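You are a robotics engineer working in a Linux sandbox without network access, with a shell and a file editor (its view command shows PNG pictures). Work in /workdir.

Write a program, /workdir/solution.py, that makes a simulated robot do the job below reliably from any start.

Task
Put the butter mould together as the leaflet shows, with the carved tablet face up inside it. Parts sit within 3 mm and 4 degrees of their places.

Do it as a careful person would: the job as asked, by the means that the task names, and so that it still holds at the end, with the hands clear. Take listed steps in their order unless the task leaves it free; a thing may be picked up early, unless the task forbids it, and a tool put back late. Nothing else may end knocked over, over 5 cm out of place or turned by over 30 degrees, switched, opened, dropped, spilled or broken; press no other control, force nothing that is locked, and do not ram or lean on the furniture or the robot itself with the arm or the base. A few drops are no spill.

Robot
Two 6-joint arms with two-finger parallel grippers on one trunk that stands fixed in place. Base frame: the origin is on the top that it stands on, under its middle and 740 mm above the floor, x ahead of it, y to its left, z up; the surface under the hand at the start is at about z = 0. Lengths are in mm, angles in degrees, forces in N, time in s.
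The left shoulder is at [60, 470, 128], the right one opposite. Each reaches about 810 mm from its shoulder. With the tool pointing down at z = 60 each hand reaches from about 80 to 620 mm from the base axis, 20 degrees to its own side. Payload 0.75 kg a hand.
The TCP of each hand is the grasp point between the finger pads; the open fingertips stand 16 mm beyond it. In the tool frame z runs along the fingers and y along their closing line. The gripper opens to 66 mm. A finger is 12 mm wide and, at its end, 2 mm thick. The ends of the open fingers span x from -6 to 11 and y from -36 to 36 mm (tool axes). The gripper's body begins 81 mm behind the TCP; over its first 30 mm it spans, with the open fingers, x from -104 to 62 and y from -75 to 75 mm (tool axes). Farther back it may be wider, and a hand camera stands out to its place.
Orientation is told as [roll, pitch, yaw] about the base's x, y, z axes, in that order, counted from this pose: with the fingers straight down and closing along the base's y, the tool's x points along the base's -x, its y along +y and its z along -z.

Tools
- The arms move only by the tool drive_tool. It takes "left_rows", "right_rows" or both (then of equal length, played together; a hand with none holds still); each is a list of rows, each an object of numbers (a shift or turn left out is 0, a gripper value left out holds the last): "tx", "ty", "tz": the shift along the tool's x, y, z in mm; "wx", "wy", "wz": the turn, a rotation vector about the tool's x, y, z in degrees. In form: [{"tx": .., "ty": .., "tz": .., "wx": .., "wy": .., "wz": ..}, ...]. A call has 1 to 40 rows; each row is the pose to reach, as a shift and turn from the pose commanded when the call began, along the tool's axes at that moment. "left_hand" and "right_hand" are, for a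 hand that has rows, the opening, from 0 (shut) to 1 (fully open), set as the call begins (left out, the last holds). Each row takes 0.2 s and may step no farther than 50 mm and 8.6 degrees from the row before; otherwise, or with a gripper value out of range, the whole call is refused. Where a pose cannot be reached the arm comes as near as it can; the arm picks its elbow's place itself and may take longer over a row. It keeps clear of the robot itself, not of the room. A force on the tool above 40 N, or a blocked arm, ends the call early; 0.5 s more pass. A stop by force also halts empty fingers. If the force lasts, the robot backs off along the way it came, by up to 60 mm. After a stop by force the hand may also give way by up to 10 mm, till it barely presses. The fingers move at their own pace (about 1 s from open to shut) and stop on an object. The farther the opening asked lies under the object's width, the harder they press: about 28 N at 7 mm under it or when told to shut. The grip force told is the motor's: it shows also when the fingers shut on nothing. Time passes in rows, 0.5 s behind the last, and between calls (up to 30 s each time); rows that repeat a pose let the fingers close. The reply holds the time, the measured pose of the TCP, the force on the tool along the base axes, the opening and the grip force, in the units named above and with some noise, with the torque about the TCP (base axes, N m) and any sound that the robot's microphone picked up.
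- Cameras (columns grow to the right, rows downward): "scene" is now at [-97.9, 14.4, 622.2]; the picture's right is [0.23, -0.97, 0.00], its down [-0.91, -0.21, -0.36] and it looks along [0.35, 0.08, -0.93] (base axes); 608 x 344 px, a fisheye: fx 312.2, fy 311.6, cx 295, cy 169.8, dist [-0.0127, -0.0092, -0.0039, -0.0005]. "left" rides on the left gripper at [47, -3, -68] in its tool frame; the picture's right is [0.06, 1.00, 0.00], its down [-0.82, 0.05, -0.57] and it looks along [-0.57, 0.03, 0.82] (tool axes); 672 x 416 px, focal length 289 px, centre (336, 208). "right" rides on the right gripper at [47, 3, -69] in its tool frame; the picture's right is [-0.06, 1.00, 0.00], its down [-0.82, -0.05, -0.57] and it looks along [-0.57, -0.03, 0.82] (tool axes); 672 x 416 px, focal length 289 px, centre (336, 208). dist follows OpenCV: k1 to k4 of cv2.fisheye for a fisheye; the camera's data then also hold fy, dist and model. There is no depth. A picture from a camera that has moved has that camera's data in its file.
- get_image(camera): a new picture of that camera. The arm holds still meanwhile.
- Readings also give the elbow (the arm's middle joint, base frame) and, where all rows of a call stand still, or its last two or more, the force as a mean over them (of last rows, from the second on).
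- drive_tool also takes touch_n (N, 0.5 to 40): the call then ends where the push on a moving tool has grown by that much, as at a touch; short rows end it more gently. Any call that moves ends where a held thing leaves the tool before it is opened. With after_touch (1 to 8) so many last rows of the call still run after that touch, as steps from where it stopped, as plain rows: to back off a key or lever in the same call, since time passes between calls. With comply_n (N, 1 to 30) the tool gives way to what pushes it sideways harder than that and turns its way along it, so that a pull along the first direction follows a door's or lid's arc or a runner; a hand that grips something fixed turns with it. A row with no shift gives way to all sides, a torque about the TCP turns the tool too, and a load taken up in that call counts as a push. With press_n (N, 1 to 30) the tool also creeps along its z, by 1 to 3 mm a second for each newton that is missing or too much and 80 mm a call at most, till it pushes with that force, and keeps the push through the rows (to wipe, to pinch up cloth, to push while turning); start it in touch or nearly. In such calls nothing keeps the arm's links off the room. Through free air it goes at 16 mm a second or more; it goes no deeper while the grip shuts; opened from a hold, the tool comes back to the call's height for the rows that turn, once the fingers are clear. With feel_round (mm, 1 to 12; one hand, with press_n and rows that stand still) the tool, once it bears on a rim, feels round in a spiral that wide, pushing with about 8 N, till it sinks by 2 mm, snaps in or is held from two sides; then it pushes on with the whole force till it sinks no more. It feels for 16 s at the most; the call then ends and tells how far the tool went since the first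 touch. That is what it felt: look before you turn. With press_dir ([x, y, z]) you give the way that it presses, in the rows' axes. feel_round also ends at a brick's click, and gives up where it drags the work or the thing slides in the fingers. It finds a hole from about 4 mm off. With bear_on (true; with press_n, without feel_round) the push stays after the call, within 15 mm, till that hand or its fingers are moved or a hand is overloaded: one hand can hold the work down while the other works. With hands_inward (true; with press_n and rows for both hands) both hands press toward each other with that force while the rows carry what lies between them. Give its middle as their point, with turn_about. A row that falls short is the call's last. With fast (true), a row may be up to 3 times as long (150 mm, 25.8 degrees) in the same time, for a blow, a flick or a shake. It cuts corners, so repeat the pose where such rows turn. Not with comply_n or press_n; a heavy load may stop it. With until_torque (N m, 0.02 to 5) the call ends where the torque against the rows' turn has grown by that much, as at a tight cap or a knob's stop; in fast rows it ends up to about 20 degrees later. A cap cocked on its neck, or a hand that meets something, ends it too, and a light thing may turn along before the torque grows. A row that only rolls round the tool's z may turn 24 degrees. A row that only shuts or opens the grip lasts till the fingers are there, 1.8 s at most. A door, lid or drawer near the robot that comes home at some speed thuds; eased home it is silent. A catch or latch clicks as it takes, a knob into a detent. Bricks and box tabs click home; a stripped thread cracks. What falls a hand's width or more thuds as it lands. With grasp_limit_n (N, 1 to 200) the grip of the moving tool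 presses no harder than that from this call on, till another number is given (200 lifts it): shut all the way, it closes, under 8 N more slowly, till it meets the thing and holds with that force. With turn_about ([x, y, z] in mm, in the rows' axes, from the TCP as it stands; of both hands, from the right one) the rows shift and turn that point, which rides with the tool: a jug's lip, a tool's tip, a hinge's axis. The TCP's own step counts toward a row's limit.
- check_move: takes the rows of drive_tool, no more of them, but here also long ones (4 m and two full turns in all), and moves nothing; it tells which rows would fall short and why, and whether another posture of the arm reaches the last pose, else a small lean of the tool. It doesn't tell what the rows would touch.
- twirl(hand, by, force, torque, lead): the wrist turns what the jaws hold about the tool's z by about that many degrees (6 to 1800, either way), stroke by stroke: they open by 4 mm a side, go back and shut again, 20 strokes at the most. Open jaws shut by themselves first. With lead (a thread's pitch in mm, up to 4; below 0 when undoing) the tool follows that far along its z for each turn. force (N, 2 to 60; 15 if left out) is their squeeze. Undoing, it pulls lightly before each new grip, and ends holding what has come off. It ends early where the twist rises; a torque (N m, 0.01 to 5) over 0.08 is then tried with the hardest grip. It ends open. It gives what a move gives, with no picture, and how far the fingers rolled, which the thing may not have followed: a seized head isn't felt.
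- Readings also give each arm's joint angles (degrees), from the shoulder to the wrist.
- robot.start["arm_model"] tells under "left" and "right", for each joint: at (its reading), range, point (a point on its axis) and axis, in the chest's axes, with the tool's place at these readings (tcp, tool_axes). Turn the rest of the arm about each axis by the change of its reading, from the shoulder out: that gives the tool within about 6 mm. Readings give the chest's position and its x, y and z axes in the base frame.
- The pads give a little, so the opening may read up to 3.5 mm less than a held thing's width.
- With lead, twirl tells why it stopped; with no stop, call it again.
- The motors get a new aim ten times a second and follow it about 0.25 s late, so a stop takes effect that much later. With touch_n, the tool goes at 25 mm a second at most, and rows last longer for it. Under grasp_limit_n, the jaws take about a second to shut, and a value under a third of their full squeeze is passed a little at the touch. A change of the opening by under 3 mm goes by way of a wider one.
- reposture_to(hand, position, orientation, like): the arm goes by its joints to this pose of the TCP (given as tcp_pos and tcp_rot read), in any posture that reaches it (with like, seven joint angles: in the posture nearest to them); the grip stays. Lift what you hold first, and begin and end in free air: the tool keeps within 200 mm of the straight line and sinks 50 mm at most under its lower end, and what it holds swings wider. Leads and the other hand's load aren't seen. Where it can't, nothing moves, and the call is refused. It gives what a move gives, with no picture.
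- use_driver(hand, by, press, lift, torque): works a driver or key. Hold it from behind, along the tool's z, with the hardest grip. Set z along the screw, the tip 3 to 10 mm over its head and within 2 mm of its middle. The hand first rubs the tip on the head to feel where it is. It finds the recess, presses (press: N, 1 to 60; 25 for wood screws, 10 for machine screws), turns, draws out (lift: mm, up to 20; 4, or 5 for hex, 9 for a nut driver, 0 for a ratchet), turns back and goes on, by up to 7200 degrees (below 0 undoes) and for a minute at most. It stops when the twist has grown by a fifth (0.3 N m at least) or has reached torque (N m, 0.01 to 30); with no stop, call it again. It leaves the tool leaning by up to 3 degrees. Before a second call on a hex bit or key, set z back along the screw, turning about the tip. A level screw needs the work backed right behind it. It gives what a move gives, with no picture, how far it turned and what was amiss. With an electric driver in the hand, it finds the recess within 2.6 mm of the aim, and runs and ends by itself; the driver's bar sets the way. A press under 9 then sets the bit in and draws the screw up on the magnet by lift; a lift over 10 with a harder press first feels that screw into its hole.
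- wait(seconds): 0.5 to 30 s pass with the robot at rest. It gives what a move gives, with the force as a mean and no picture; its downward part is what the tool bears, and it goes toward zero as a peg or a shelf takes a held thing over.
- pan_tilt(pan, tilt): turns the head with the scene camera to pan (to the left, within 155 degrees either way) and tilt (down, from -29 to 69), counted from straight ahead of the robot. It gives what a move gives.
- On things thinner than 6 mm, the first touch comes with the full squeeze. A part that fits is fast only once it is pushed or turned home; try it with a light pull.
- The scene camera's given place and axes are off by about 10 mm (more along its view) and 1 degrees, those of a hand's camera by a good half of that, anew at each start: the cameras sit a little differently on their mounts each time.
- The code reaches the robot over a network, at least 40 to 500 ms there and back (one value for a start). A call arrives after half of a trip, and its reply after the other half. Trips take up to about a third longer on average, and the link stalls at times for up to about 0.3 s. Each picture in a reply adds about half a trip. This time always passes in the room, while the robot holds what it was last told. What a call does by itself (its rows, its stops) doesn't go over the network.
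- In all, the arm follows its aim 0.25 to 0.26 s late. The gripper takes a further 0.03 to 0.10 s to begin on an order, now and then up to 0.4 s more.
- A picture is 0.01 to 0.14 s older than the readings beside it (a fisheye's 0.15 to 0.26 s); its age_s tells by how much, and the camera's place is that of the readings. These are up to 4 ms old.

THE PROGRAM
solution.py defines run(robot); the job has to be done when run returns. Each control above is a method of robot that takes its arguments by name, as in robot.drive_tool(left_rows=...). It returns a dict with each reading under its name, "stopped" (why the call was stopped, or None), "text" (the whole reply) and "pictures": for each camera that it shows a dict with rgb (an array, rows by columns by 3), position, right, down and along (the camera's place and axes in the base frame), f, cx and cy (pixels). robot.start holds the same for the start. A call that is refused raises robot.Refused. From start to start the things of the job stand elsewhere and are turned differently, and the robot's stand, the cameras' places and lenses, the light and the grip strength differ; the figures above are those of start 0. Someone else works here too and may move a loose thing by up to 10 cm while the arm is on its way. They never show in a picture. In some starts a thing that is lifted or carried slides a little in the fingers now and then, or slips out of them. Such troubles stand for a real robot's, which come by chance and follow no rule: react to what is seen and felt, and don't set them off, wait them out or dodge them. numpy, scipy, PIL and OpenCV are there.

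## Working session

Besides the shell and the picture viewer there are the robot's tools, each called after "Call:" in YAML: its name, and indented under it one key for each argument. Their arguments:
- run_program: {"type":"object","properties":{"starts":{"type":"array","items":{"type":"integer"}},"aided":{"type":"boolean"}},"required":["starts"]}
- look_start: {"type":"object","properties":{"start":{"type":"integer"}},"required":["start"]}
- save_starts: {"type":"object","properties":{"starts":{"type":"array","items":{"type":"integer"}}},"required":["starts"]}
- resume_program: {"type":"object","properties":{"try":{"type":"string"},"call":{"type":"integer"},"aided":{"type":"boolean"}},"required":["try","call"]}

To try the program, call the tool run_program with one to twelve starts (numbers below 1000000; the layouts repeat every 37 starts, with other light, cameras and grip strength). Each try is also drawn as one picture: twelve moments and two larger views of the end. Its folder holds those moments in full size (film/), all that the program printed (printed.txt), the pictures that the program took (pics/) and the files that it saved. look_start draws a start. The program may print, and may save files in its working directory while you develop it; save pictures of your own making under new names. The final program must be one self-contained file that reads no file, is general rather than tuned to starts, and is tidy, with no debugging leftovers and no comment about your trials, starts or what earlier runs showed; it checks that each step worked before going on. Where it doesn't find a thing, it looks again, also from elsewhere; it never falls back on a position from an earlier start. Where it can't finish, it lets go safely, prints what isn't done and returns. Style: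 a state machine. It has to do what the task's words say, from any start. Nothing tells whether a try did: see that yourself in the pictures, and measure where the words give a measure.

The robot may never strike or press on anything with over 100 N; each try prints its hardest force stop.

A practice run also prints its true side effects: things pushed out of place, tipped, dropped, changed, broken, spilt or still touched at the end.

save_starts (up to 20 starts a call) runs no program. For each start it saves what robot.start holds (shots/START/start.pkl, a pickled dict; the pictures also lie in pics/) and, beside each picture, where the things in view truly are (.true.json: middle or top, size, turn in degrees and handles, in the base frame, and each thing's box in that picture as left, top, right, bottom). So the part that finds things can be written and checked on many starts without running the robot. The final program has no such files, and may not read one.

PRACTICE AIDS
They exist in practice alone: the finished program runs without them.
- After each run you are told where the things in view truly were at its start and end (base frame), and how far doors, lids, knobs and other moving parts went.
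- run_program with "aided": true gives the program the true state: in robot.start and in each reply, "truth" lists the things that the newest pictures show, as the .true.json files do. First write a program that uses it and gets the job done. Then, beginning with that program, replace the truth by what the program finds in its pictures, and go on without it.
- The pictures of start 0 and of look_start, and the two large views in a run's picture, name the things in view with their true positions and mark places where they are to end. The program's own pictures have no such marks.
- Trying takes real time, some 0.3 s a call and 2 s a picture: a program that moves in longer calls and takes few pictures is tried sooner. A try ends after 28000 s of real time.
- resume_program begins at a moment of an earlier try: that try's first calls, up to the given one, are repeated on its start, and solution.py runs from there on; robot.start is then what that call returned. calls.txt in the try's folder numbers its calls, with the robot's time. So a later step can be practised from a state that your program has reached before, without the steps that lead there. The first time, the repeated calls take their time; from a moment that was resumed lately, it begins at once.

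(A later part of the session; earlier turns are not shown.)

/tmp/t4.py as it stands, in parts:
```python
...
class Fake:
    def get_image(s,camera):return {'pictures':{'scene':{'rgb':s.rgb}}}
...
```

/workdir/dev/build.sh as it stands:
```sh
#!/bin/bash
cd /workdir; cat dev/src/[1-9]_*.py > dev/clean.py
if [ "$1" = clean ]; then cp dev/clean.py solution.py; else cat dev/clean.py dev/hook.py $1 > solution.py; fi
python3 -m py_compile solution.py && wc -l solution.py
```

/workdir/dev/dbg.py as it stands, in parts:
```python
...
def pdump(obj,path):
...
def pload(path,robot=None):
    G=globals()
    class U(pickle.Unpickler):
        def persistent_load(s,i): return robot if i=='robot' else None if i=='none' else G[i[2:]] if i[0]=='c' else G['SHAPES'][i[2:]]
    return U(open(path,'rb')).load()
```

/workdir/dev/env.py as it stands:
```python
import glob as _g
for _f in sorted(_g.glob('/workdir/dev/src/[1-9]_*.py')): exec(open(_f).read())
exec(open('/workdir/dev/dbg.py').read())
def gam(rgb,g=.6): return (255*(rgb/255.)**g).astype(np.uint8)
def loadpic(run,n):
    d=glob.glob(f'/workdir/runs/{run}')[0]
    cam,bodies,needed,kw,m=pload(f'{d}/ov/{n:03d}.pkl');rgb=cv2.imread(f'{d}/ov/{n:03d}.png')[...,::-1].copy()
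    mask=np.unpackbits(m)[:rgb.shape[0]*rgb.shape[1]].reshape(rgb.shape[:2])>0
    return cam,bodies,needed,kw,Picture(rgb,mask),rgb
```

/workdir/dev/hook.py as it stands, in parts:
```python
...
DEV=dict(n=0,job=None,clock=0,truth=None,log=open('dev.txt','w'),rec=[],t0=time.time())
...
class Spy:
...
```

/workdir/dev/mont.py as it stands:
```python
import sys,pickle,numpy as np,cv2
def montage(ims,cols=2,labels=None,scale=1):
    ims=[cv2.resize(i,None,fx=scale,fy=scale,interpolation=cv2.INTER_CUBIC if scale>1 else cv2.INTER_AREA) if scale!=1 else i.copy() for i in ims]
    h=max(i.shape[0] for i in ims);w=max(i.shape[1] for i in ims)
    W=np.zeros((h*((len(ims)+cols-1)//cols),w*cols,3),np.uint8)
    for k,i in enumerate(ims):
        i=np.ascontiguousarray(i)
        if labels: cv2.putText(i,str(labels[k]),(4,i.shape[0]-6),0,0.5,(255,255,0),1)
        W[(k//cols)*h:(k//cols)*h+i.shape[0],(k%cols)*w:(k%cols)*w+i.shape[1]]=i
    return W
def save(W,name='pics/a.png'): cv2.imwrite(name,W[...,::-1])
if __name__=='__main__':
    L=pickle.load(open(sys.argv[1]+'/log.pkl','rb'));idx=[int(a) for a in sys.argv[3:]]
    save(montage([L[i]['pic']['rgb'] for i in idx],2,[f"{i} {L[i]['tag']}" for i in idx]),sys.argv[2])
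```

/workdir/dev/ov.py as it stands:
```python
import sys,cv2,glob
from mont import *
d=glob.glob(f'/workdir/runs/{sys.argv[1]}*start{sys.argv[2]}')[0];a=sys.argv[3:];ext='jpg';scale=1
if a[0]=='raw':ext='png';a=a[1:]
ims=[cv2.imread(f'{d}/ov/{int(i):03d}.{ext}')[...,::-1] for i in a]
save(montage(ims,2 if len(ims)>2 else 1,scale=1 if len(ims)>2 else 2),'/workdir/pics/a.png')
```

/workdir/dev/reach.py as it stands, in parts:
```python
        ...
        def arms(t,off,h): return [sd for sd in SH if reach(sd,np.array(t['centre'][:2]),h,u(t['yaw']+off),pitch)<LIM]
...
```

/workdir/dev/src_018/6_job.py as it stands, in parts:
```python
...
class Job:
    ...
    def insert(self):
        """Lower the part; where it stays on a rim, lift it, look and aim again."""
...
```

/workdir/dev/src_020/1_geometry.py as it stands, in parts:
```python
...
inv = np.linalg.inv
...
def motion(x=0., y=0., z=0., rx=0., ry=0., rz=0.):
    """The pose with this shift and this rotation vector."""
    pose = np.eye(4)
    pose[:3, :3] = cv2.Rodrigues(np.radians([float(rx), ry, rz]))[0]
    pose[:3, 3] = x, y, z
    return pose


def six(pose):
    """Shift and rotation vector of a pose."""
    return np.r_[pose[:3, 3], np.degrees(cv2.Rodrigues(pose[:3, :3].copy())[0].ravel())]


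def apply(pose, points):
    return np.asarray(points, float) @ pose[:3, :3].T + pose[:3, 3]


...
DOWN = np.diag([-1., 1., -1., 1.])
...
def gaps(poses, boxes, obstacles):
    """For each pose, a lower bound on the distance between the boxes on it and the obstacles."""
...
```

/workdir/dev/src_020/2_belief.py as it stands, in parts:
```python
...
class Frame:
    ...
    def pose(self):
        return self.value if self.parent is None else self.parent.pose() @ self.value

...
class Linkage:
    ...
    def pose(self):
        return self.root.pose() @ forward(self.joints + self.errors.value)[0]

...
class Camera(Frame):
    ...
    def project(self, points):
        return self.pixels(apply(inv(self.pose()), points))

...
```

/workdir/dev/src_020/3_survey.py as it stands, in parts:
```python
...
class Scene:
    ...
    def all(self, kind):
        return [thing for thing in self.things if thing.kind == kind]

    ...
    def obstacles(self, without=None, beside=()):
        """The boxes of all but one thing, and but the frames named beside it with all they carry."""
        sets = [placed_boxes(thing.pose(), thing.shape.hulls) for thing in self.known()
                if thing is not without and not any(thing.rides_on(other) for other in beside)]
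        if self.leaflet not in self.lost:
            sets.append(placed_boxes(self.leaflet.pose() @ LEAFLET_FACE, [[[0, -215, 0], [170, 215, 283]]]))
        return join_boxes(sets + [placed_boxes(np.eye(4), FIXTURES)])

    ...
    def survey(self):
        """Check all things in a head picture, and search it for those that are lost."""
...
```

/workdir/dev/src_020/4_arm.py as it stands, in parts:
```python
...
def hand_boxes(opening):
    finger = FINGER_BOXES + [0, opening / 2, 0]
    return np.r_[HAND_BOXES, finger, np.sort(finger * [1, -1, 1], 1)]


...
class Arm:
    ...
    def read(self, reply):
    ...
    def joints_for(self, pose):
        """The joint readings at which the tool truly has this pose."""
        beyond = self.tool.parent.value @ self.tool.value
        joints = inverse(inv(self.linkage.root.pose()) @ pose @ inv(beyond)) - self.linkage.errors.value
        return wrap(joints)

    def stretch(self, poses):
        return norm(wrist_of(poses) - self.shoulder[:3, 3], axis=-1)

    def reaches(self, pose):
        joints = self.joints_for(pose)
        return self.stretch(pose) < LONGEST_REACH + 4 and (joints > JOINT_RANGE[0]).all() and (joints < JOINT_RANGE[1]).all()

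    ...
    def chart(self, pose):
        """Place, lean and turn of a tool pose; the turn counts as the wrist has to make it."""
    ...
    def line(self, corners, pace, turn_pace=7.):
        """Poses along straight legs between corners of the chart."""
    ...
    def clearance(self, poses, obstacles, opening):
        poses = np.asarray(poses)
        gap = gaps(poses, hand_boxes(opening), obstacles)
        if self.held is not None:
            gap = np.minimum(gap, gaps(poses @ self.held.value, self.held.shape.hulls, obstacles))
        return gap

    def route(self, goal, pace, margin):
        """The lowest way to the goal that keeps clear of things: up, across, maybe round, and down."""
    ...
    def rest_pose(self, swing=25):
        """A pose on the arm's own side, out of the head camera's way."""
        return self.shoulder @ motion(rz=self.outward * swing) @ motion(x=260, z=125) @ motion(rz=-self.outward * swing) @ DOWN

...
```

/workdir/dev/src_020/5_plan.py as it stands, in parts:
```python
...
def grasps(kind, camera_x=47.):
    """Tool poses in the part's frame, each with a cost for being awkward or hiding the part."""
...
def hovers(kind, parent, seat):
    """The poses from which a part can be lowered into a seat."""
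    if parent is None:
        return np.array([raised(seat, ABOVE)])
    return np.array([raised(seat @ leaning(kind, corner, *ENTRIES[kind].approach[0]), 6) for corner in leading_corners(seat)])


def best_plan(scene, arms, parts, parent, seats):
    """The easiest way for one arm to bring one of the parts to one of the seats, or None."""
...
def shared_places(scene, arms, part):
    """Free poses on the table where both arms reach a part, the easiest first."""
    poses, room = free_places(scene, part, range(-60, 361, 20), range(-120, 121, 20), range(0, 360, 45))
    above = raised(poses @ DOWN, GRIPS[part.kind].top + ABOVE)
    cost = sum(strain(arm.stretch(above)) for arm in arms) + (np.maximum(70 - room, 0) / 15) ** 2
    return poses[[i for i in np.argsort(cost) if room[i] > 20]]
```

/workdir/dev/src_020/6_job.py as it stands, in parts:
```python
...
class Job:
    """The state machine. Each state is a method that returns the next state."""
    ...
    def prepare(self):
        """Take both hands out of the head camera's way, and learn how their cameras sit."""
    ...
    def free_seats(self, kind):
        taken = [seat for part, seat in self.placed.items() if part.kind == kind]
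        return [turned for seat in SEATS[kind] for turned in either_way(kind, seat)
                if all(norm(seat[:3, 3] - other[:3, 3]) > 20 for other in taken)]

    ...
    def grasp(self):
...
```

```bash
cd /workdir; cat dev/dbg.py | head -60; tail -60 runs/020_start27/dev.txt | grep -v "SURVEY\|RECOVER" | cut -c1-220 | tail -30
```

```text
import sys,pickle,json,time,glob
sys.path.insert(0,'/workdir/dev')
from mont import montage,save
np.set_printoptions(linewidth=200,suppress=True,precision=2)
def draw(camera,picture,bodies,rgb,scale=1,spacing=3.5,text=None):
    im=cv2.resize(rgb,None,fx=scale,fy=scale,interpolation=cv2.INTER_CUBIC) if scale!=1 else rgb.copy()
    if bodies:
        s=body_samples(camera,picture,bodies,bodies,spacing)
        for (u,v),k,o in zip(s.pixel,s.kind,s.owner): cv2.circle(im,(int(round((u*scale-.5)*16)),int(round((v*scale-.5)*16))),7,(255,0,255) if k else [(0,255,255),(0,80,255),(0,255,0)][o%3],-1,cv2.LINE_AA,4)
    e=cv2.resize(picture.mask.astype(np.uint8),None,fx=scale,fy=scale,interpolation=cv2.INTER_NEAREST);im[(e-cv2.erode(e,np.ones((3,3))))>0]=(255,255,0)
    if text: cv2.putText(im,text,(4,im.shape[0]-22),0,0.45,(255,255,255),1)
    return im
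NAMES={'butter mould base':'base','carved tablet':'tablet','grooved side':'side','end board':'end','wooden clamp':'clamp','butter rammer':'rammer','side holder':'side holder','end holder':'end holder','leaflet':'leaflet'}
def truth_pose(t): return motion(t['centre'][0],t['centre'][1],t['foot_top_z'][0],rz=t['yaw']+(90 if t['name'] in('wooden clamp','leaflet') else 0))
def truth_err(kind,pose,tr):
    c=[truth_pose(t) for t in tr if NAMES[t['name']]==kind]
    if not c: return np.full(4,np.nan)
    if kind=='leaflet':c=[T@motion(x=-96) for T in c]
    T=min(c,key=lambda T:norm(T[:3,3]-pose[:3,3]));return np.r_[pose[:3,3]-T[:3,3],(heading(pose[:,0])-heading(T[:,0])+90)%180-90]
import io
def pdump(obj,path):
    G=globals()
    class P(pickle.Pickler):
        def persistent_id(s,o):
            if isinstance(o,type) and G.get(o.__name__) is o and o.__module__==G['Belief'].__module__: return 'c:'+o.__name__
            if isinstance(o,G['Shape']): return 's:'+[k for k,v in G['SHAPES'].items() if v is o][0]
            if type(o).__name__=='Spy': return 'robot'
            if type(o).__name__=='Picture': return 'none'
    with open(path,'wb') as f:P(f).dump(obj)
def pload(path,robot=None):
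    G=globals()
    class U(pickle.Unpickler):
        def persistent_load(s,i): return robot if i=='robot' else None if i=='none' else G[i[2:]] if i[0]=='c' else G['SHAPES'][i[2:]]
    return U(open(path,'rb')).load()
[  512]   pic 71 call 245 (1.1s) *clam:166/0.93 *base:129/0.90 ramm:59/0.93 tabl:73/0.95 side:34/0.86 side:248/0.96 end:25/0.81 [ 0.3 -0.1  0.2 -0.1 -0.4  0. ] [ 0.4 -0.1 -0.3 -0.1  0.2  0. ]
[  512]    touch [ 0.7  0.6  0.4  0.5 -0.4  0.2] [0.  0.2 0.5 0.7] true [0.7 0.2 0.3] tilt 1 err [0.1 0.2 0.1]
[  512] SEAT call 245 right clamp w 12.6
[  515]     n6 P3.5 miss [ 0.2  0.3  0.5 -0.   0.4 -0.1] F [ 0. -3.  6.] dq [ 0.14 -0.25  0.34 -0.24 -0.38  0.03] w 12.6
[  516]   pic 72 call 248 (0.9s) *clam:168/0.96 *base:128/0.93 ramm:52/0.94 tabl:74/0.97 side:21/0.85 side:232/0.96 end:23/0.83 [ 0.1  0.   0.1 -0.  -0.1  0.1] [-0.1  0.1 -0.1  0.   0.   0. ]
[  516]    touch [ 0.2  0.3  0.6 -0.1  0.2  0.1] [0.7 0.7 0.4 0.4] true [-0.3  0.5  0.3] tilt 0 err [ 0.9 -0.   0.3]
[  516]   RESULT clamp RELEASE looks 2 true [-0.3  0.5  0.3] tilt 0 err [ 0.9 -0.   0.3] [ 0.2  0.3  0.6 -0.1  0.2  0.1] hand [  5.6   0.   -2.5   0.5 -23.3   0. ]
[  516] RELEASE call 248 right clamp w 12.6
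[  523] CHECK call 251 right clamp w 36.0
[  525]   pic 73 call 253 (0.6s) *base:285/0.97 sh:125/0.98 ramm:120/0.96 tabl:19/0.79 clam:51/0.94 *clam:99/0.91 side:95/0.96 side:210/0.97 end:59/0.97 end:19/0.95 [ 0.6  0.6 -0.5  0.1  0.4 -0.2] [ 0.4 -0.4 -0.   0.1 -0
[  525]   SEATED clamp [ 0.4  0.5 -0.2  0.   0.4 -0.4] true [-0.3  0.5  0.3] tilt 0 err [ 0.9 -0.  -0.5] others [1.1 0.8 0.4 1.  1.9]
[  529]   HEAD 74 call 255 (0.4s) base:221/0.88 sh:361/0.96 eh:187/0.89 ramm:119/0.85 tabl:31/0.42 clam:82/0.81 clam:86/0.69 side:133/0.81 side:123/0.80 end:33/0.95 end:34/0.84
[  529]   HEAD 75 call 255 (0.2s) base:220/0.88 sh:361/0.96 eh:187/0.89 ramm:119/0.85 tabl:31/0.45 clam:82/0.81 clam:86/0.69 side:129/0.81 side:122/0.80 end:33/0.92 end:34/0.84
[  529] CHOOSE call 255
[  529]   plan right clamp cost 31.2 grasp [-19.   0.  49.   0. -25.   0.] at [ 464. -217.   -0.] seat [280. -40.   0.   0.   0. -90.]
[  529] INSPECT call 255 right clamp w 65.9
[  547]   pic 76 call 257 (0.2s) ramm:92/0.91 *clam:102/0.97 [-0.7  1.  -0.4  0.  -0.1  0.2]
[  547]   plan right clamp cost 31.1 grasp [-19.   0.  49.   0. -25.   0.] at [ 463. -217.   -0.] seat [280. -40.   0.   0.   0. -90.]
[  547] GRASP call 257 right clamp w 65.9
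[  553]   pic 77 call 260 (0.2s) *clam:142/0.97 [ 1.1  0.2 -0.3  0.  -0.1  0.1]
[  561] CARRY call 264 right clamp w 12.8
[  568]   pic 78 call 266 (0.8s) *clam:125/0.93 base:176/0.44 ramm:268/0.77 [-0.5 -0.2  0.7 -0.2 -0.1 -0.1]
[  568]   in hand [ 0.4 -0.  -1.4  0.2 -0.3  0. ] errors [-0.3  0.5  0.1  0.7  0.   0.5]
[  568] SET_DOWN call 266 right clamp w 12.8
[  574] RELEASE call 268 right clamp w 12.8
[  578] CHECK call 271 right clamp w 35.8
[  580]   pic 79 call 273 (0.9s) base:98/0.70 ramm:139/0.89 tabl:33/0.24 *clam:110/0.96 clam:101/0.93 side:109/0.98 side:120/0.80 end:76/1.00 [-0.4  0.7 -0.6 -0.1 -0.1 -0.5]
[  580] GIVE_UP call 273 right clamp w 65.9
[  580] FINISH call 273
```

```bash
cd /workdir; cat > /tmp/t1.py <<'E'
exec(open('/workdir/dev/env.py').read())
class R:
    class Refused(Exception):pass
j=pload('/workdir/runs/020_start27/st/273_survey.pkl',R())
np.set_printoptions(precision=1,suppress=True,linewidth=200)
for arm in j.arms:
    print(arm.side,arm.chart(arm.pose()),arm.linkage.joints,arm.reaches(arm.pose()),arm.stretch(arm.pose()),arm.opening)
    for sw in (25,100,-10):
        try:
            r=arm.route(arm.rest_pose(sw),42,22);print(sw,len(r))
        except Trouble as t:print(sw,t)
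arm=j.arms[1]
ob=j.scene.obstacles()
s,e=arm.chart(arm.pose()),arm.chart(arm.rest_pose())
for rise in(0,60,120):
    c=[np.r_[u[:2],max(s[2],e[2])+rise,u[3:]] for u in(s,e)]
    P=arm.line([s]+c+[e],42)
    print('rise',rise)
    for p,g in zip(P,arm.clearance(P,ob,arm.opening)):print(arm.chart(p),round(g),arm.reaches(p),arm.joints_for(p))
E
python3 /tmp/t1.py
```

```text
left [295.9 578.3 255.1   0.2  -0.4  -0. ] [ 25.  -19.4 104.8  -0.9  93.1  26.2] True 416.50921774546777 66.0
25 2
100 9
-10 5
right [254.1 -35.6 137.4 -26.    0.3 -89.4] [ 69.6  46.   39.2  -9.9 118.8 155.2] True 588.3734422407074 65.9
25 there is no clear way for the right arm
100 there is no clear way for the right arm
-10 there is no clear way for the right arm
rise 0
[249.6 -47.6 175.9 -26.    0.3 -89.4] 61 False [ 69.5  42.6  38.  -10.4 123.3 154.2]
[243.4 -64.2 214.5 -26.    0.3 -89.4] 97 False [ 69.5  38.4  38.  -10.9 127.3 153.3]
[235.9 -84.2 253.  -26.    0.3 -89.4] 124 False [ 69.4  34.1  38.1 -11.6 131.5 152.2]
[249.  -85.9 253.  -24.5   0.3 -84.1] 134 False [ 67.8  33.9  38.1 -11.6 130.1 145.5]
[259.  -99.6 253.  -22.9   0.2 -78.8] 133 False [ 65.9  29.5  45.3 -11.2 125.6 139.1]
[ 261.4 -131.6  253.   -21.4    0.2  -73.6] 133 True [ 63.7  20.6  59.3 -10.6 118.8 132.9]
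[ 263.8 -163.6  253.   -19.9    0.2  -68.3] 132 True [ 61.2  13.4  69.8 -10.4 113.9 125.9]
[ 266.3 -195.7  253.   -18.4    0.2  -63.1] 147 True [ 58.3   7.   78.3 -10.2 110.  118.3]
[ 268.7 -227.7  253.   -16.8    0.2  -57.8] 146 True [ 54.9   1.2  85.4 -10.2 106.9 110. ]
[ 271.2 -259.7  253.   -15.3    0.2  -52.6] 128 True [ 50.9  -4.2  91.5 -10.1 104.4 101.1]
[ 273.6 -291.7  253.   -13.8    0.1  -47.3] 117 True [ 46.3  -9.1  96.6 -10.  102.3  91.4]
[ 276.1 -323.7  253.   -12.2    0.1  -42. ] 112 True [ 40.8 -13.5 100.9  -9.7 100.6  80.9]
[ 278.5 -355.8  253.   -10.7    0.1  -36.8] 118 True [ 34.5 -17.4 104.3  -9.4  99.1  69.4]
[ 281.  -387.8  253.    -9.2    0.1  -31.5] 121 True [ 27.2 -20.5 106.9  -8.8  97.8  57. ]
[ 283.4 -419.8  253.    -7.6    0.1  -26.3] 119 True [ 19.  -22.8 108.7  -7.9  96.7  43.6]
[ 285.9 -451.8  253.    -6.1    0.1  -21. ] 125 True [ 10.1 -24.1 109.6  -6.8  95.6  29.6]
[ 288.3 -483.8  253.    -4.6    0.   -15.8] 137 True [  0.9 -24.3 109.6  -5.4  94.7  15.4]
[ 290.7 -515.8  253.    -3.1    0.   -10.5] 139 True [ -8.1 -23.4 108.9  -3.9  94.    1.2]
[ 293.2 -547.9  253.    -1.5    0.    -5.3] 140 True [-16.6 -21.4 107.2  -2.4  93.6 -12.4]
[ 295.6 -579.9  253.     0.     0.     0. ] 141 True [-24.2 -18.5 104.8  -1.   93.6 -25.2]
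rise 60
[250.1 -46.3 172.5 -26.    0.3 -89.4] 58 False [ 69.5  43.   38.  -10.4 122.9 154.3]
[244.5 -61.  207.6 -26.    0.3 -89.4] 90 False [ 69.5  39.2  38.  -10.8 126.6 153.5]
[238.  -78.5 242.7 -26.    0.3 -89.4] 124 False [ 69.4  35.3  38.1 -11.4 130.3 152.6]
[230.4 -99.  277.9 -26.    0.3 -89.4] 138 False [ 69.4  31.2  38.2 -12.1 134.2 151.4]
[ 221.4 -123.   313.   -26.     0.3  -89.4] 143 False [ 69.3  26.9  38.3 -13.1 138.3 150.1]
[ 233.3 -124.7  313.   -24.5    0.3  -84.1] 153 False [ 67.6  26.7  38.2 -13.  136.9 143.4]
[ 246.6 -127.3  313.   -22.9    0.2  -78.8] 161 False [ 65.8  26.5  38.2 -12.9 135.5 136.4]
[ 261.4 -131.6  313.   -21.4    0.2  -73.6] 172 False [ 63.6  26.1  38.4 -12.8 133.9 129.2]
[ 263.8 -163.6  313.   -19.9    0.2  -68.3] 172 False [ 61.1  16.7  53.1 -11.8 127.  123.1]
[ 266.3 -195.7  313.   -18.4    0.2  -63.1] 172 False [ 58.2   9.4  63.4 -11.4 122.4 115.8]
[ 268.7 -227.7  313.   -16.8    0.2  -57.8] 172 True [ 54.8   3.1  71.4 -11.1 118.8 107.7]
[ 271.2 -259.7  313.   -15.3    0.2  -52.6] 164 True [ 50.8  -2.5  78.  -10.9 116.   98.9]
[ 273.6 -291.7  313.   -13.8    0.1  -47.3] 153 True [ 46.2  -7.5  83.3 -10.6 113.8  89.3]
[ 276.1 -323.7  313.   -12.2    0.1  -42. ] 144 True [ 40.8 -11.9  87.7 -10.3 111.9  78.9]
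[ 278.5 -355.8  313.   -10.7    0.1  -36.8] 136 True [ 34.4 -15.7  91.2  -9.8 110.4  67.5]
[ 281.  -387.8  313.    -9.2    0.1  -31.5] 139 True [ 27.1 -18.7  93.8  -9.1 109.   55.2]
[ 283.4 -419.8  313.    -7.6    0.1  -26.3] 141 True [ 18.9 -20.9  95.5  -8.2 107.8  42.1]
[ 285.9 -451.8  313.    -6.1    0.1  -21. ] 146 True [ 10.1 -22.2  96.4  -7.  106.8  28.4]
[ 288.3 -483.8  313.    -4.6    0.   -15.8] 151 True [  0.9 -22.3  96.4  -5.6 105.9  14.4]
[ 290.7 -515.8  313.    -3.1    0.   -10.5] 157 True [ -8.1 -21.4  95.6  -4.  105.3   0.5]
[ 293.2 -547.9  313.    -1.5    0.    -5.3] 165 True [-16.6 -19.5  94.   -2.5 105.  -12.7]
[ 295.6 -579.9  313.     0.     0.     0. ] 165 True [-24.2 -16.7  91.5  -1.  105.  -25.2]
[ 295.6 -579.9  283.     0.     0.     0. ] 161 True [-24.2 -17.9  98.4  -1.   99.3 -25.2]
[ 295.6 -579.9  253.     0.     0.     0. ] 141 True [-24.2 -18.5 104.8  -1.   93.6 -25.2]
rise 120
[249.5 -47.9 176.6 -26.    0.3 -89.4] 61 False [ 69.5  42.5  38.  -10.4 123.4 154.2]
[243.1 -64.9 215.9 -26.    0.3 -89.4] 99 False [ 69.5  38.3  38.  -11.  127.5 153.3]
[235.4 -85.4 255.2 -26.    0.3 -89.4] 126 False [ 69.4  33.9  38.1 -11.7 131.7 152.2]
[ 226.3 -109.9  294.5  -26.     0.3  -89.4] 142 False [ 69.3  29.2  38.2 -12.6 136.1 150.9]
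[ 215.4 -139.   333.7  -26.     0.3  -89.4] 137 False [ 69.3  24.3  38.3 -13.8 140.8 149.2]
[ 202.5 -173.7  373.   -26.     0.3  -89.4] 124 False [ 69.2  19.   38.4 -15.5 145.9 146.9]
[ 212.6 -175.4  373.   -24.5    0.3  -84.1] 132 False [ 67.5  18.7  38.4 -15.3 144.5 140.3]
[ 224.1 -177.9  373.   -22.9    0.2  -78.8] 139 False [ 65.6  18.5  38.3 -15.1 143.1 133.4]
[ 237.  -181.3  373.   -21.4    0.2  -73.6] 148 False [ 63.5  18.2  38.3 -14.9 141.7 126.3]
[ 251.6 -186.1  373.   -19.9    0.2  -68.3] 159 False [ 61.   18.   38.3 -14.7 140.3 118.9]
[ 266.3 -195.7  373.   -18.4    0.2  -63.1] 172 False [ 58.1  16.7  40.  -14.2 138.1 111.3]
[ 268.7 -227.7  373.   -16.8    0.2  -57.8] 172 False [ 54.7   8.7  51.7 -13.1 132.8 104.2]
[ 271.2 -259.7  373.   -15.3    0.2  -52.6] 200 False [ 50.8   2.3  59.9 -12.5 129.1  95.8]
[ 273.6 -291.7  373.   -13.8    0.1  -47.3] 212 False [ 46.1  -3.1  66.3 -12.  126.3  86.5]
[ 276.1 -323.7  373.   -12.2    0.1  -42. ] 203 False [ 40.7  -7.7  71.2 -11.5 124.1  76.3]
[ 278.5 -355.8  373.   -10.7    0.1  -36.8] 195 False [ 34.3 -11.6  75.  -10.8 122.3  65.2]
[ 281.  -387.8  373.    -9.2    0.1  -31.5] 189 True [ 27.  -14.6  77.8 -10.  120.7  53.1]
[ 283.4 -419.8  373.    -7.6    0.1  -26.3] 185 True [ 18.9 -16.7  79.6  -8.9 119.4  40.3]
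[ 285.9 -451.8  373.    -6.1    0.1  -21. ] 183 True [ 10.  -17.9  80.5  -7.6 118.3  26.9]
[ 288.3 -483.8  373.    -4.6    0.   -15.8] 184 True [  0.9 -18.1  80.5  -6.  117.5  13.3]
[ 290.7 -515.8  373.    -3.1    0.   -10.5] 185 True [ -8.1 -17.2  79.7  -4.3 116.9  -0.2]
[ 293.2 -547.9  373.    -1.5    0.    -5.3] 186 True [-16.6 -15.2  77.9  -2.6 116.8 -13.1]
[ 295.6 -579.9  373.     0.     0.     0. ] 187 True [-24.2 -12.4  75.2  -1.  117.1 -25.3]
[ 295.6 -579.9  333.     0.     0.     0. ] 169 True [-24.2 -15.6  86.5  -1.  108.9 -25.2]
[ 295.6 -579.9  293.     0.     0.     0. ] 161 True [-24.2 -17.5  96.2  -1.  101.2 -25.2]
[ 295.6 -579.9  253.     0.     0.     0. ] 141 True [-24.2 -18.5 104.8  -1.   93.6 -25.2]
```

```bash
cd /workdir; ls runs/020_start27/st | sort -n | tail -12 | tr '\n' ' '; cat > /tmp/t1.py <<'E'
exec(open('/workdir/dev/env.py').read())
class R:
    class Refused(Exception):pass
j=pload('/workdir/runs/020_start27/st/255_choose.pkl',R())
np.set_printoptions(precision=1,suppress=True,linewidth=200)
part=[p for p in j.scene.all('clamp') if p not in j.placed][0]
print('leaflet',six(j.scene.leaflet.pose()),'clamp',six(part.pose()),'base',six(j.scene.base.pose()))
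p=best_plan(j.scene,j.arms,[part],j.scene.base,j.free_seats('clamp'))
print(p and (p.cost,p.arm.side,six(p.grasp@DOWN)))
for arm in j.arms:
  for g,c in grasps('clamp'):
    pose=part.pose()@g
    if arm.reaches(pose) and abs(g[0,3])<12:print(arm.side,six(g@DOWN),round(c,1),round(arm.stretch(pose)),arm.joints_for(pose),gaps([pose],hand_boxes(36),j.scene.obstacles(without=part)),[round(arm.stretch(j.scene.base.pose()@hovers('clamp',j.scene.base,s)@g).min()) for s in j.free_seats('clamp')])
t=time.time()
for place in shared_places(j.scene,j.arms,part)[:25]:
    p=best_plan(j.scene,j.arms,[part],None,[place]);print(six(place),p and (round(p.cost,1),p.arm.side,six(p.grasp@DOWN)))
print(time.time()-t)
E
python3 /tmp/t1.py; python3 dev/ov.py 020 27 74
```

```text
251_check.pkl 253_survey.pkl 255_choose.pkl 255_inspect.pkl 257_grasp.pkl 264_carry.pkl 266_set_down.pkl 268_release.pkl 271_check.pkl 273_finish.pkl 273_give_up.pkl 273_survey.pkl leaflet [434.8  85.7  -0.   -0.    0.    0.9] clamp [ 463.5 -217.    -0.2   -0.     0.1   30.4] base [158.3  -7.8   0.   -0.1  -0.1 101.7]
None
right [ 2.8  0.  49.   0.   0.   0. ] 4.0 494 [32.2 30.  81.4 -0.4 68.6  0.9] [-30.] [546, 548]
right [ 4.1  0.  48.5  0.   8.   0. ] 2.6 522 [32.2 35.8 71.7 -0.3 80.5  0.8] [-38.] [537, 558]
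right [ 1.5  0.  49.3  0.  -8.   0. ] 4.2 466 [32.3 24.9 90.3 -0.7 56.8  1.1] [-23.2] [556, 538]
right [ 5.3  0.  47.9  0.  16.   0. ] 1.1 548 [32.1 42.5 61.  -0.1 92.6  0.8] [-44.8] [528, 568]
right [  0.1   0.   49.4   0.  -16.    0. ] 4.8 437 [32.5 20.6 98.6 -1.  44.9  1.4] [-15.6] [566, 530]
right [ 6.6  0.  46.9  0.  25.   0. ] 1.9 576 [ 32.   51.4  46.6   0.1 107.1   0.8] [-50.9] [519, 579]
right [ -1.5   0.   49.3   0.  -25.    0. ] 5.9 404 [ 32.6  16.7 107.2  -1.7  31.2   2.2] [-6.2] [577, 521]
right [-7.2  0.  49.   0.   0.   0. ] 1.2 485 [32.3 28.2 84.5 -0.4 67.3  0.9] [-25.] [549, 545]
right [-5.9  0.  48.5  0.   8.   0. ] 0.4 512 [32.2 33.8 75.3 -0.2 78.9  0.8] [-33.1] [540, 554]
right [-8.5  0.  49.3  0.  -8.   0. ] 3.3 456 [32.4 23.2 93.1 -0.7 55.7  1.1] [-18.3] [560, 536]
right [-4.7  0.  47.9  0.  16.   0. ] 1.0 539 [32.1 40.2 65.2 -0.1 90.6  0.8] [-39.9] [530, 564]
right [ -9.9   0.   49.4   0.  -16.    0. ] 5.0 427 [ 32.5  19.  101.2  -1.   43.9   1.5] [-10.7] [570, 527]
right [-3.4  0.  46.9  0.  25.   0. ] 2.1 566 [ 32.   48.4  52.3   0.1 104.4   0.8] [-46.] [521, 575]
right [-11.5   0.   49.3   0.  -25.    0. ] 6.1 394 [ 32.6  15.1 109.7  -1.8  30.3   2.3] [-1.3] [582, 519]
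right [-11.4   0.   46.9   0.   25.    0. ] 2.6 558 [ 32.1  46.3  56.3   0.1 102.5   0.8] [-42.1] [523, 571]
[280.  40.   0.   0.   0. -90.] None
[280.  40.   0.   0.   0.  90.] None
[280.  20.   0.   0.   0. -90.] None
[280.  20.   0.   0.   0.  90.] None
[280.   0.   0.   0.   0. -90.] None
[280.   0.   0.   0.   0.  90.] None
[300.  20.   0.   0.   0.  45.] None
[ 300.   20.    0.    0.    0. -135.] None
[300.  40.   0.   0.   0.  45.] None
[ 300.   40.    0.    0.    0. -135.] None
[280. -20.   0.   0.   0. -90.] None
[280. -20.   0.   0.   0.  90.] None
[260.  40.   0.   0.   0.  90.] None
[260.  40.   0.   0.   0. -90.] None
[300.  40.   0.   0.  -0. 180.] None
[300.  40.   0.   0.   0.   0.] None
[260.  60.   0.   0.   0.  90.] None
[260.  60.   0.   0.   0. -90.] None
[260.  20.   0.   0.   0.  90.] None
[260.  20.   0.   0.   0. -90.] None
[260.   0.   0.   0.   0.  90.] None
[260.   0.   0.   0.   0. -90.] None
[300.  40.   0.   0.   0. -90.] None
[300.  40.   0.   0.   0.  90.] None
[300.   0.   0.   0.   0.  45.] None
4.718835353851318
```

View /workdir/pics/a.png

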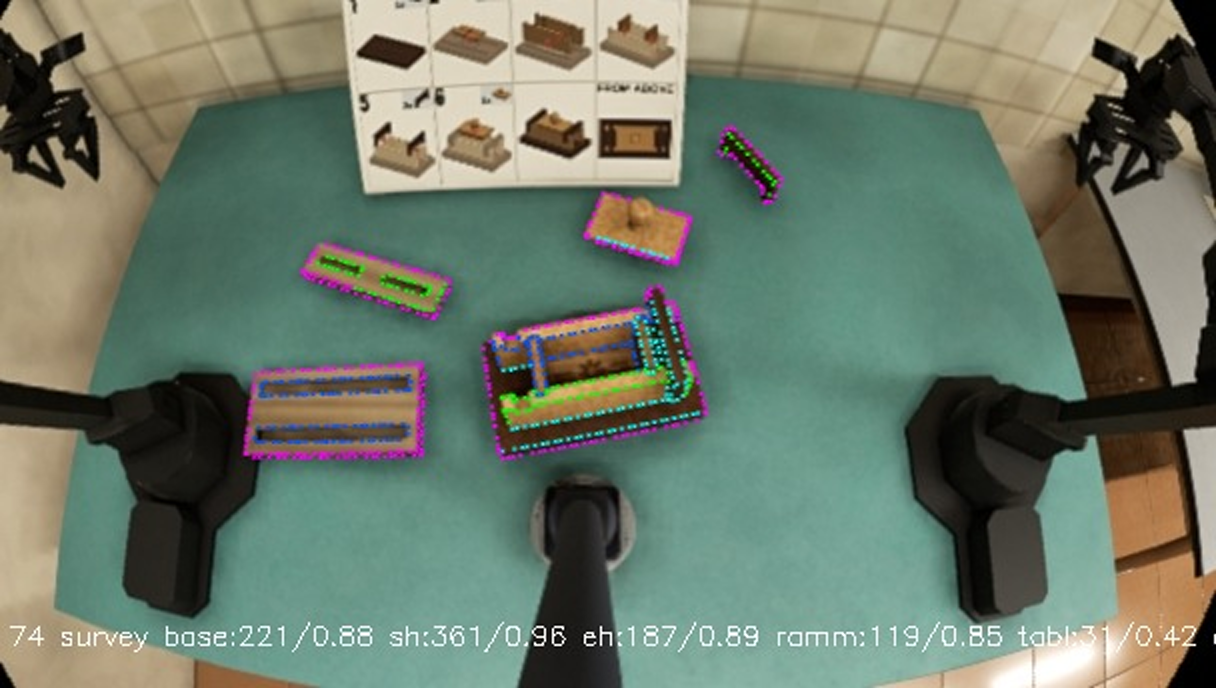

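```bash
cd /workdir; ls runs/020_start27/film | head -30; ls shots | wc -l; ls dev; python3 - <<'E'
import sys;sys.path.insert(0,'/workdir/dev')
from mont import *
import cv2,glob
f=sorted(glob.glob('/workdir/runs/020_start27/film/*'))
ims=[cv2.imread(p)[...,::-1] for p in f];print([i.shape for i in ims][:3])
save(montage([ims[i] for i in (2,5,8,10)],2,scale=1),'/workdir/pics/a.png')
E
```

```text
00_0s.png
01_16s.png
02_51s.png
03_80s.png
04_100s.png
05_130s.png
06_185s.png
07_228s.png
08_291s.png
09_365s.png
10_504s.png
11_580s.png
37
__pycache__
ba.py
ba005left.pkl
ba005right.pkl
build.sh
clean.py
ctltest.py
dbg.py
ed.py
env.py
fing.pkl
fing.py
geo.py
hook.py
kin.py
lg.sh
lib0.py
mont.py
ov.py
reach.py
res005.pkl
src
src_013
src_017
src_018
src_019
src_020
sum.py
t.py
t2.py
t_survey.py
x1.py
x2.py
x3.py
xr.py
[(400, 640, 3), (400, 640, 3), (400, 640, 3)]
```

View /workdir/pics/a.png

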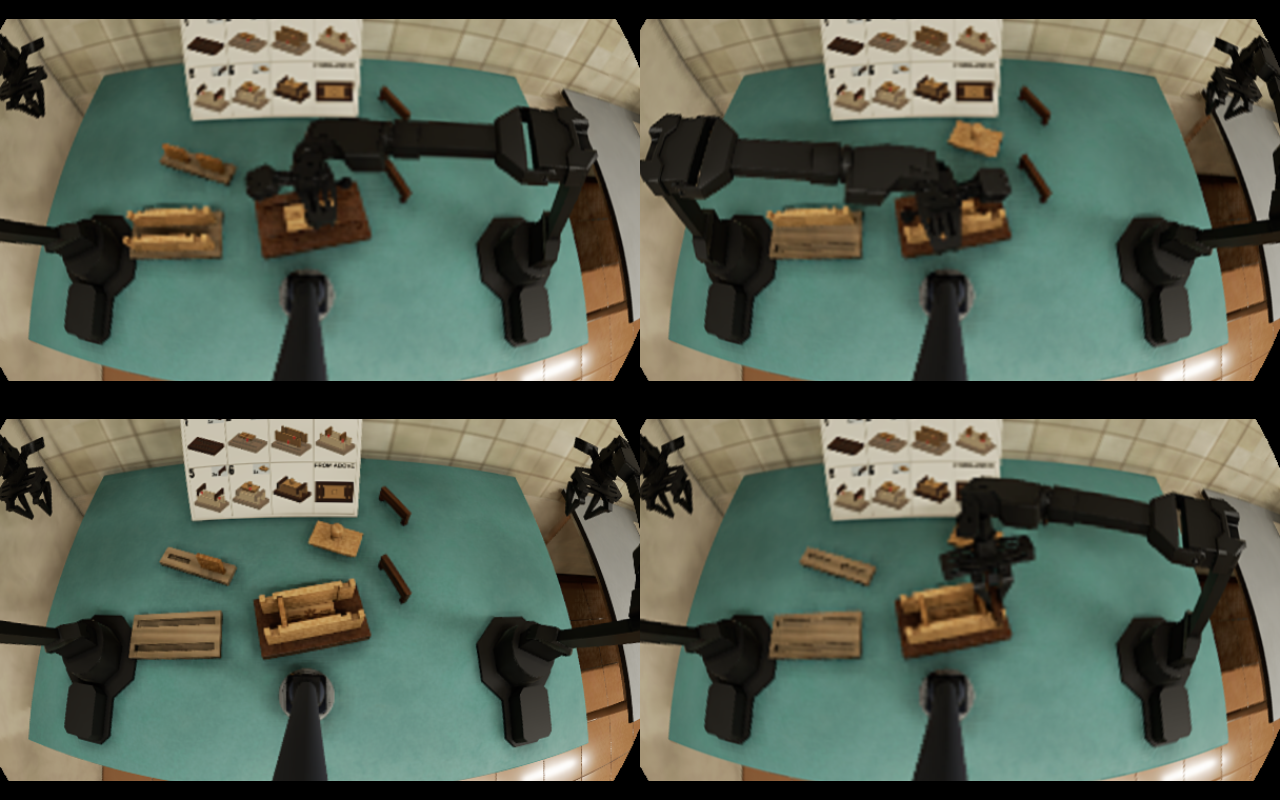

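```bash
cd /workdir; cat > dev/x4.py <<'E'
def experiment(job):
    robot=job.robot;L,R=job.arms
    job.scene.survey()
    out=[]
    for tgt in (motion(250,-150,330,rx=80)@DOWN, motion(250,-150,330,rx=80)@motion(rz=90)@DOWN, motion(230,-60,250)@DOWN,motion(230,-60,250,rz=60)@DOWN):
        M=tgt@inv(DOWN);
        pitch=-np.degrees(np.arcsin(M[2,0]));roll=np.degrees(np.arctan2(M[2,1],M[2,2]));yaw=np.degrees(np.arctan2(M[1,0],M[0,0]))
        try:r=robot.reposture_to(hand='right',position=list(map(float,tgt[:3,3])),orientation=[float(roll),float(pitch),float(yaw)])
        except robot.Refused as e: print(e);continue
        R.read(r);robot.wait(seconds=1)
        rgb=robot.get_image(camera='scene')['pictures']['scene']['rgb']
        out.append((R.pose(),rgb))
    pdump((job.scene.camera,out),'hand.pkl')
def run(robot):
    job=DEV['job']=Job(Spy(robot));job.prepare();experiment(job)
E
dev/build.sh dev/x4.py
```

```text
1851 solution.py
```

Call:
run_program:
  starts: [27]

```text
start 27: the program ran to its end; ended at 38 s after 32 calls; force stops 0; side effects: none; picture: runs/021_start27/film.png
truly, at the start (base frame, mm): butter mould base middle [158.0, -9.0, 14.0], turned 102.0 degrees; carved tablet middle [93.0, -227.0, 9.0], turned 101.0 degrees; grooved side middle [91.0, 278.0, 38.0], turned -86.0 degrees; end board middle [308.0, 303.0, 34.0], turned -108.0 degrees; wooden clamp middle [462.0, -217.0, 23.0], turned -59.0 degrees; grooved side middle [147.0, 282.0, 38.0], turned -86.0 degrees; end board middle [278.0, 212.0, 34.0], turned -108.0 degrees; wooden clamp middle [249.0, -187.0, 23.0], turned -65.0 degrees; butter rammer middle [355.0, -64.0, 32.0], turned 71.0 degrees; end holder middle [293.0, 257.0, 8.0], turned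 -108.0 degrees; leaflet middle [529.0, 89.0, 133.0], turned -89.0 degrees; side holder middle [119.0, 280.0, 8.0], turned -86.0 degrees
truly, at the end (base frame, mm): butter mould base middle [158.0, -9.0, 14.0], turned 102.0 degrees; carved tablet middle [93.0, -227.0, 9.0], turned 101.0 degrees; grooved side middle [91.0, 278.0, 38.0], turned -86.0 degrees; end board middle [308.0, 303.0, 34.0], turned -108.0 degrees; wooden clamp middle [462.0, -217.0, 23.0], turned -59.0 degrees; grooved side middle [147.0, 282.0, 38.0], turned -86.0 degrees; end board middle [278.0, 212.0, 34.0], turned -108.0 degrees; wooden clamp middle [249.0, -187.0, 23.0], turned -65.0 degrees; butter rammer middle [355.0, -64.0, 32.0], turned 71.0 degrees; leaflet middle [529.0, 89.0, 133.0], turned -89.0 degrees; end holder middle [293.0, 257.0, 8.0], turned -108.0 degrees; side holder middle [119.0, 280.0, 8.0], turned -86.0 degrees
```

```bash
cd /workdir; cat > /tmp/t1.py <<'E'
exec(open('/workdir/dev/env.py').read())
cam,out=pload('/workdir/runs/021_start27/hand.pkl')
B=[[[-104, -38, -135], [62, 38, -81]],[[-40, -75, -115], [40, 75, -81]], [[-50, -50, -230], [50, 50, -115]], [[25, -25, -100], [75, 25, -58]]]
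ims=[]
for pose,rgb in out:
    S=4;im=cv2.resize(gam(rgb,.5),None,fx=S,fy=S,interpolation=cv2.INTER_CUBIC)
    for b,col in zip(list(B)+list(hand_boxes(16)[3:]),[(255,0,0),(0,255,0),(0,0,255),(255,255,0)]+[(255,0,255)]*8):
        c=np.array(list(itertools.product(*np.transpose(b))));p=cam.project(apply(pose,c))*S
        for i in range(8):
            for k in(1,2,4):
                if not i&k:cv2.line(im,tuple(p[i].astype(int).tolist()),tuple(p[i|k].astype(int).tolist()),col,1,cv2.LINE_AA)
    u,v=(cam.project(apply(pose,[0,0,-90]))*S).astype(int)
    im=np.pad(im,((400,400),(400,400),(0,0)));ims.append(im[v+400-300:v+400+300,u+400-350:u+400+350])
save(montage(ims,2,scale=1),'/workdir/pics/a.png')
E
python3 /tmp/t1.py
```

```text
(no output)
```

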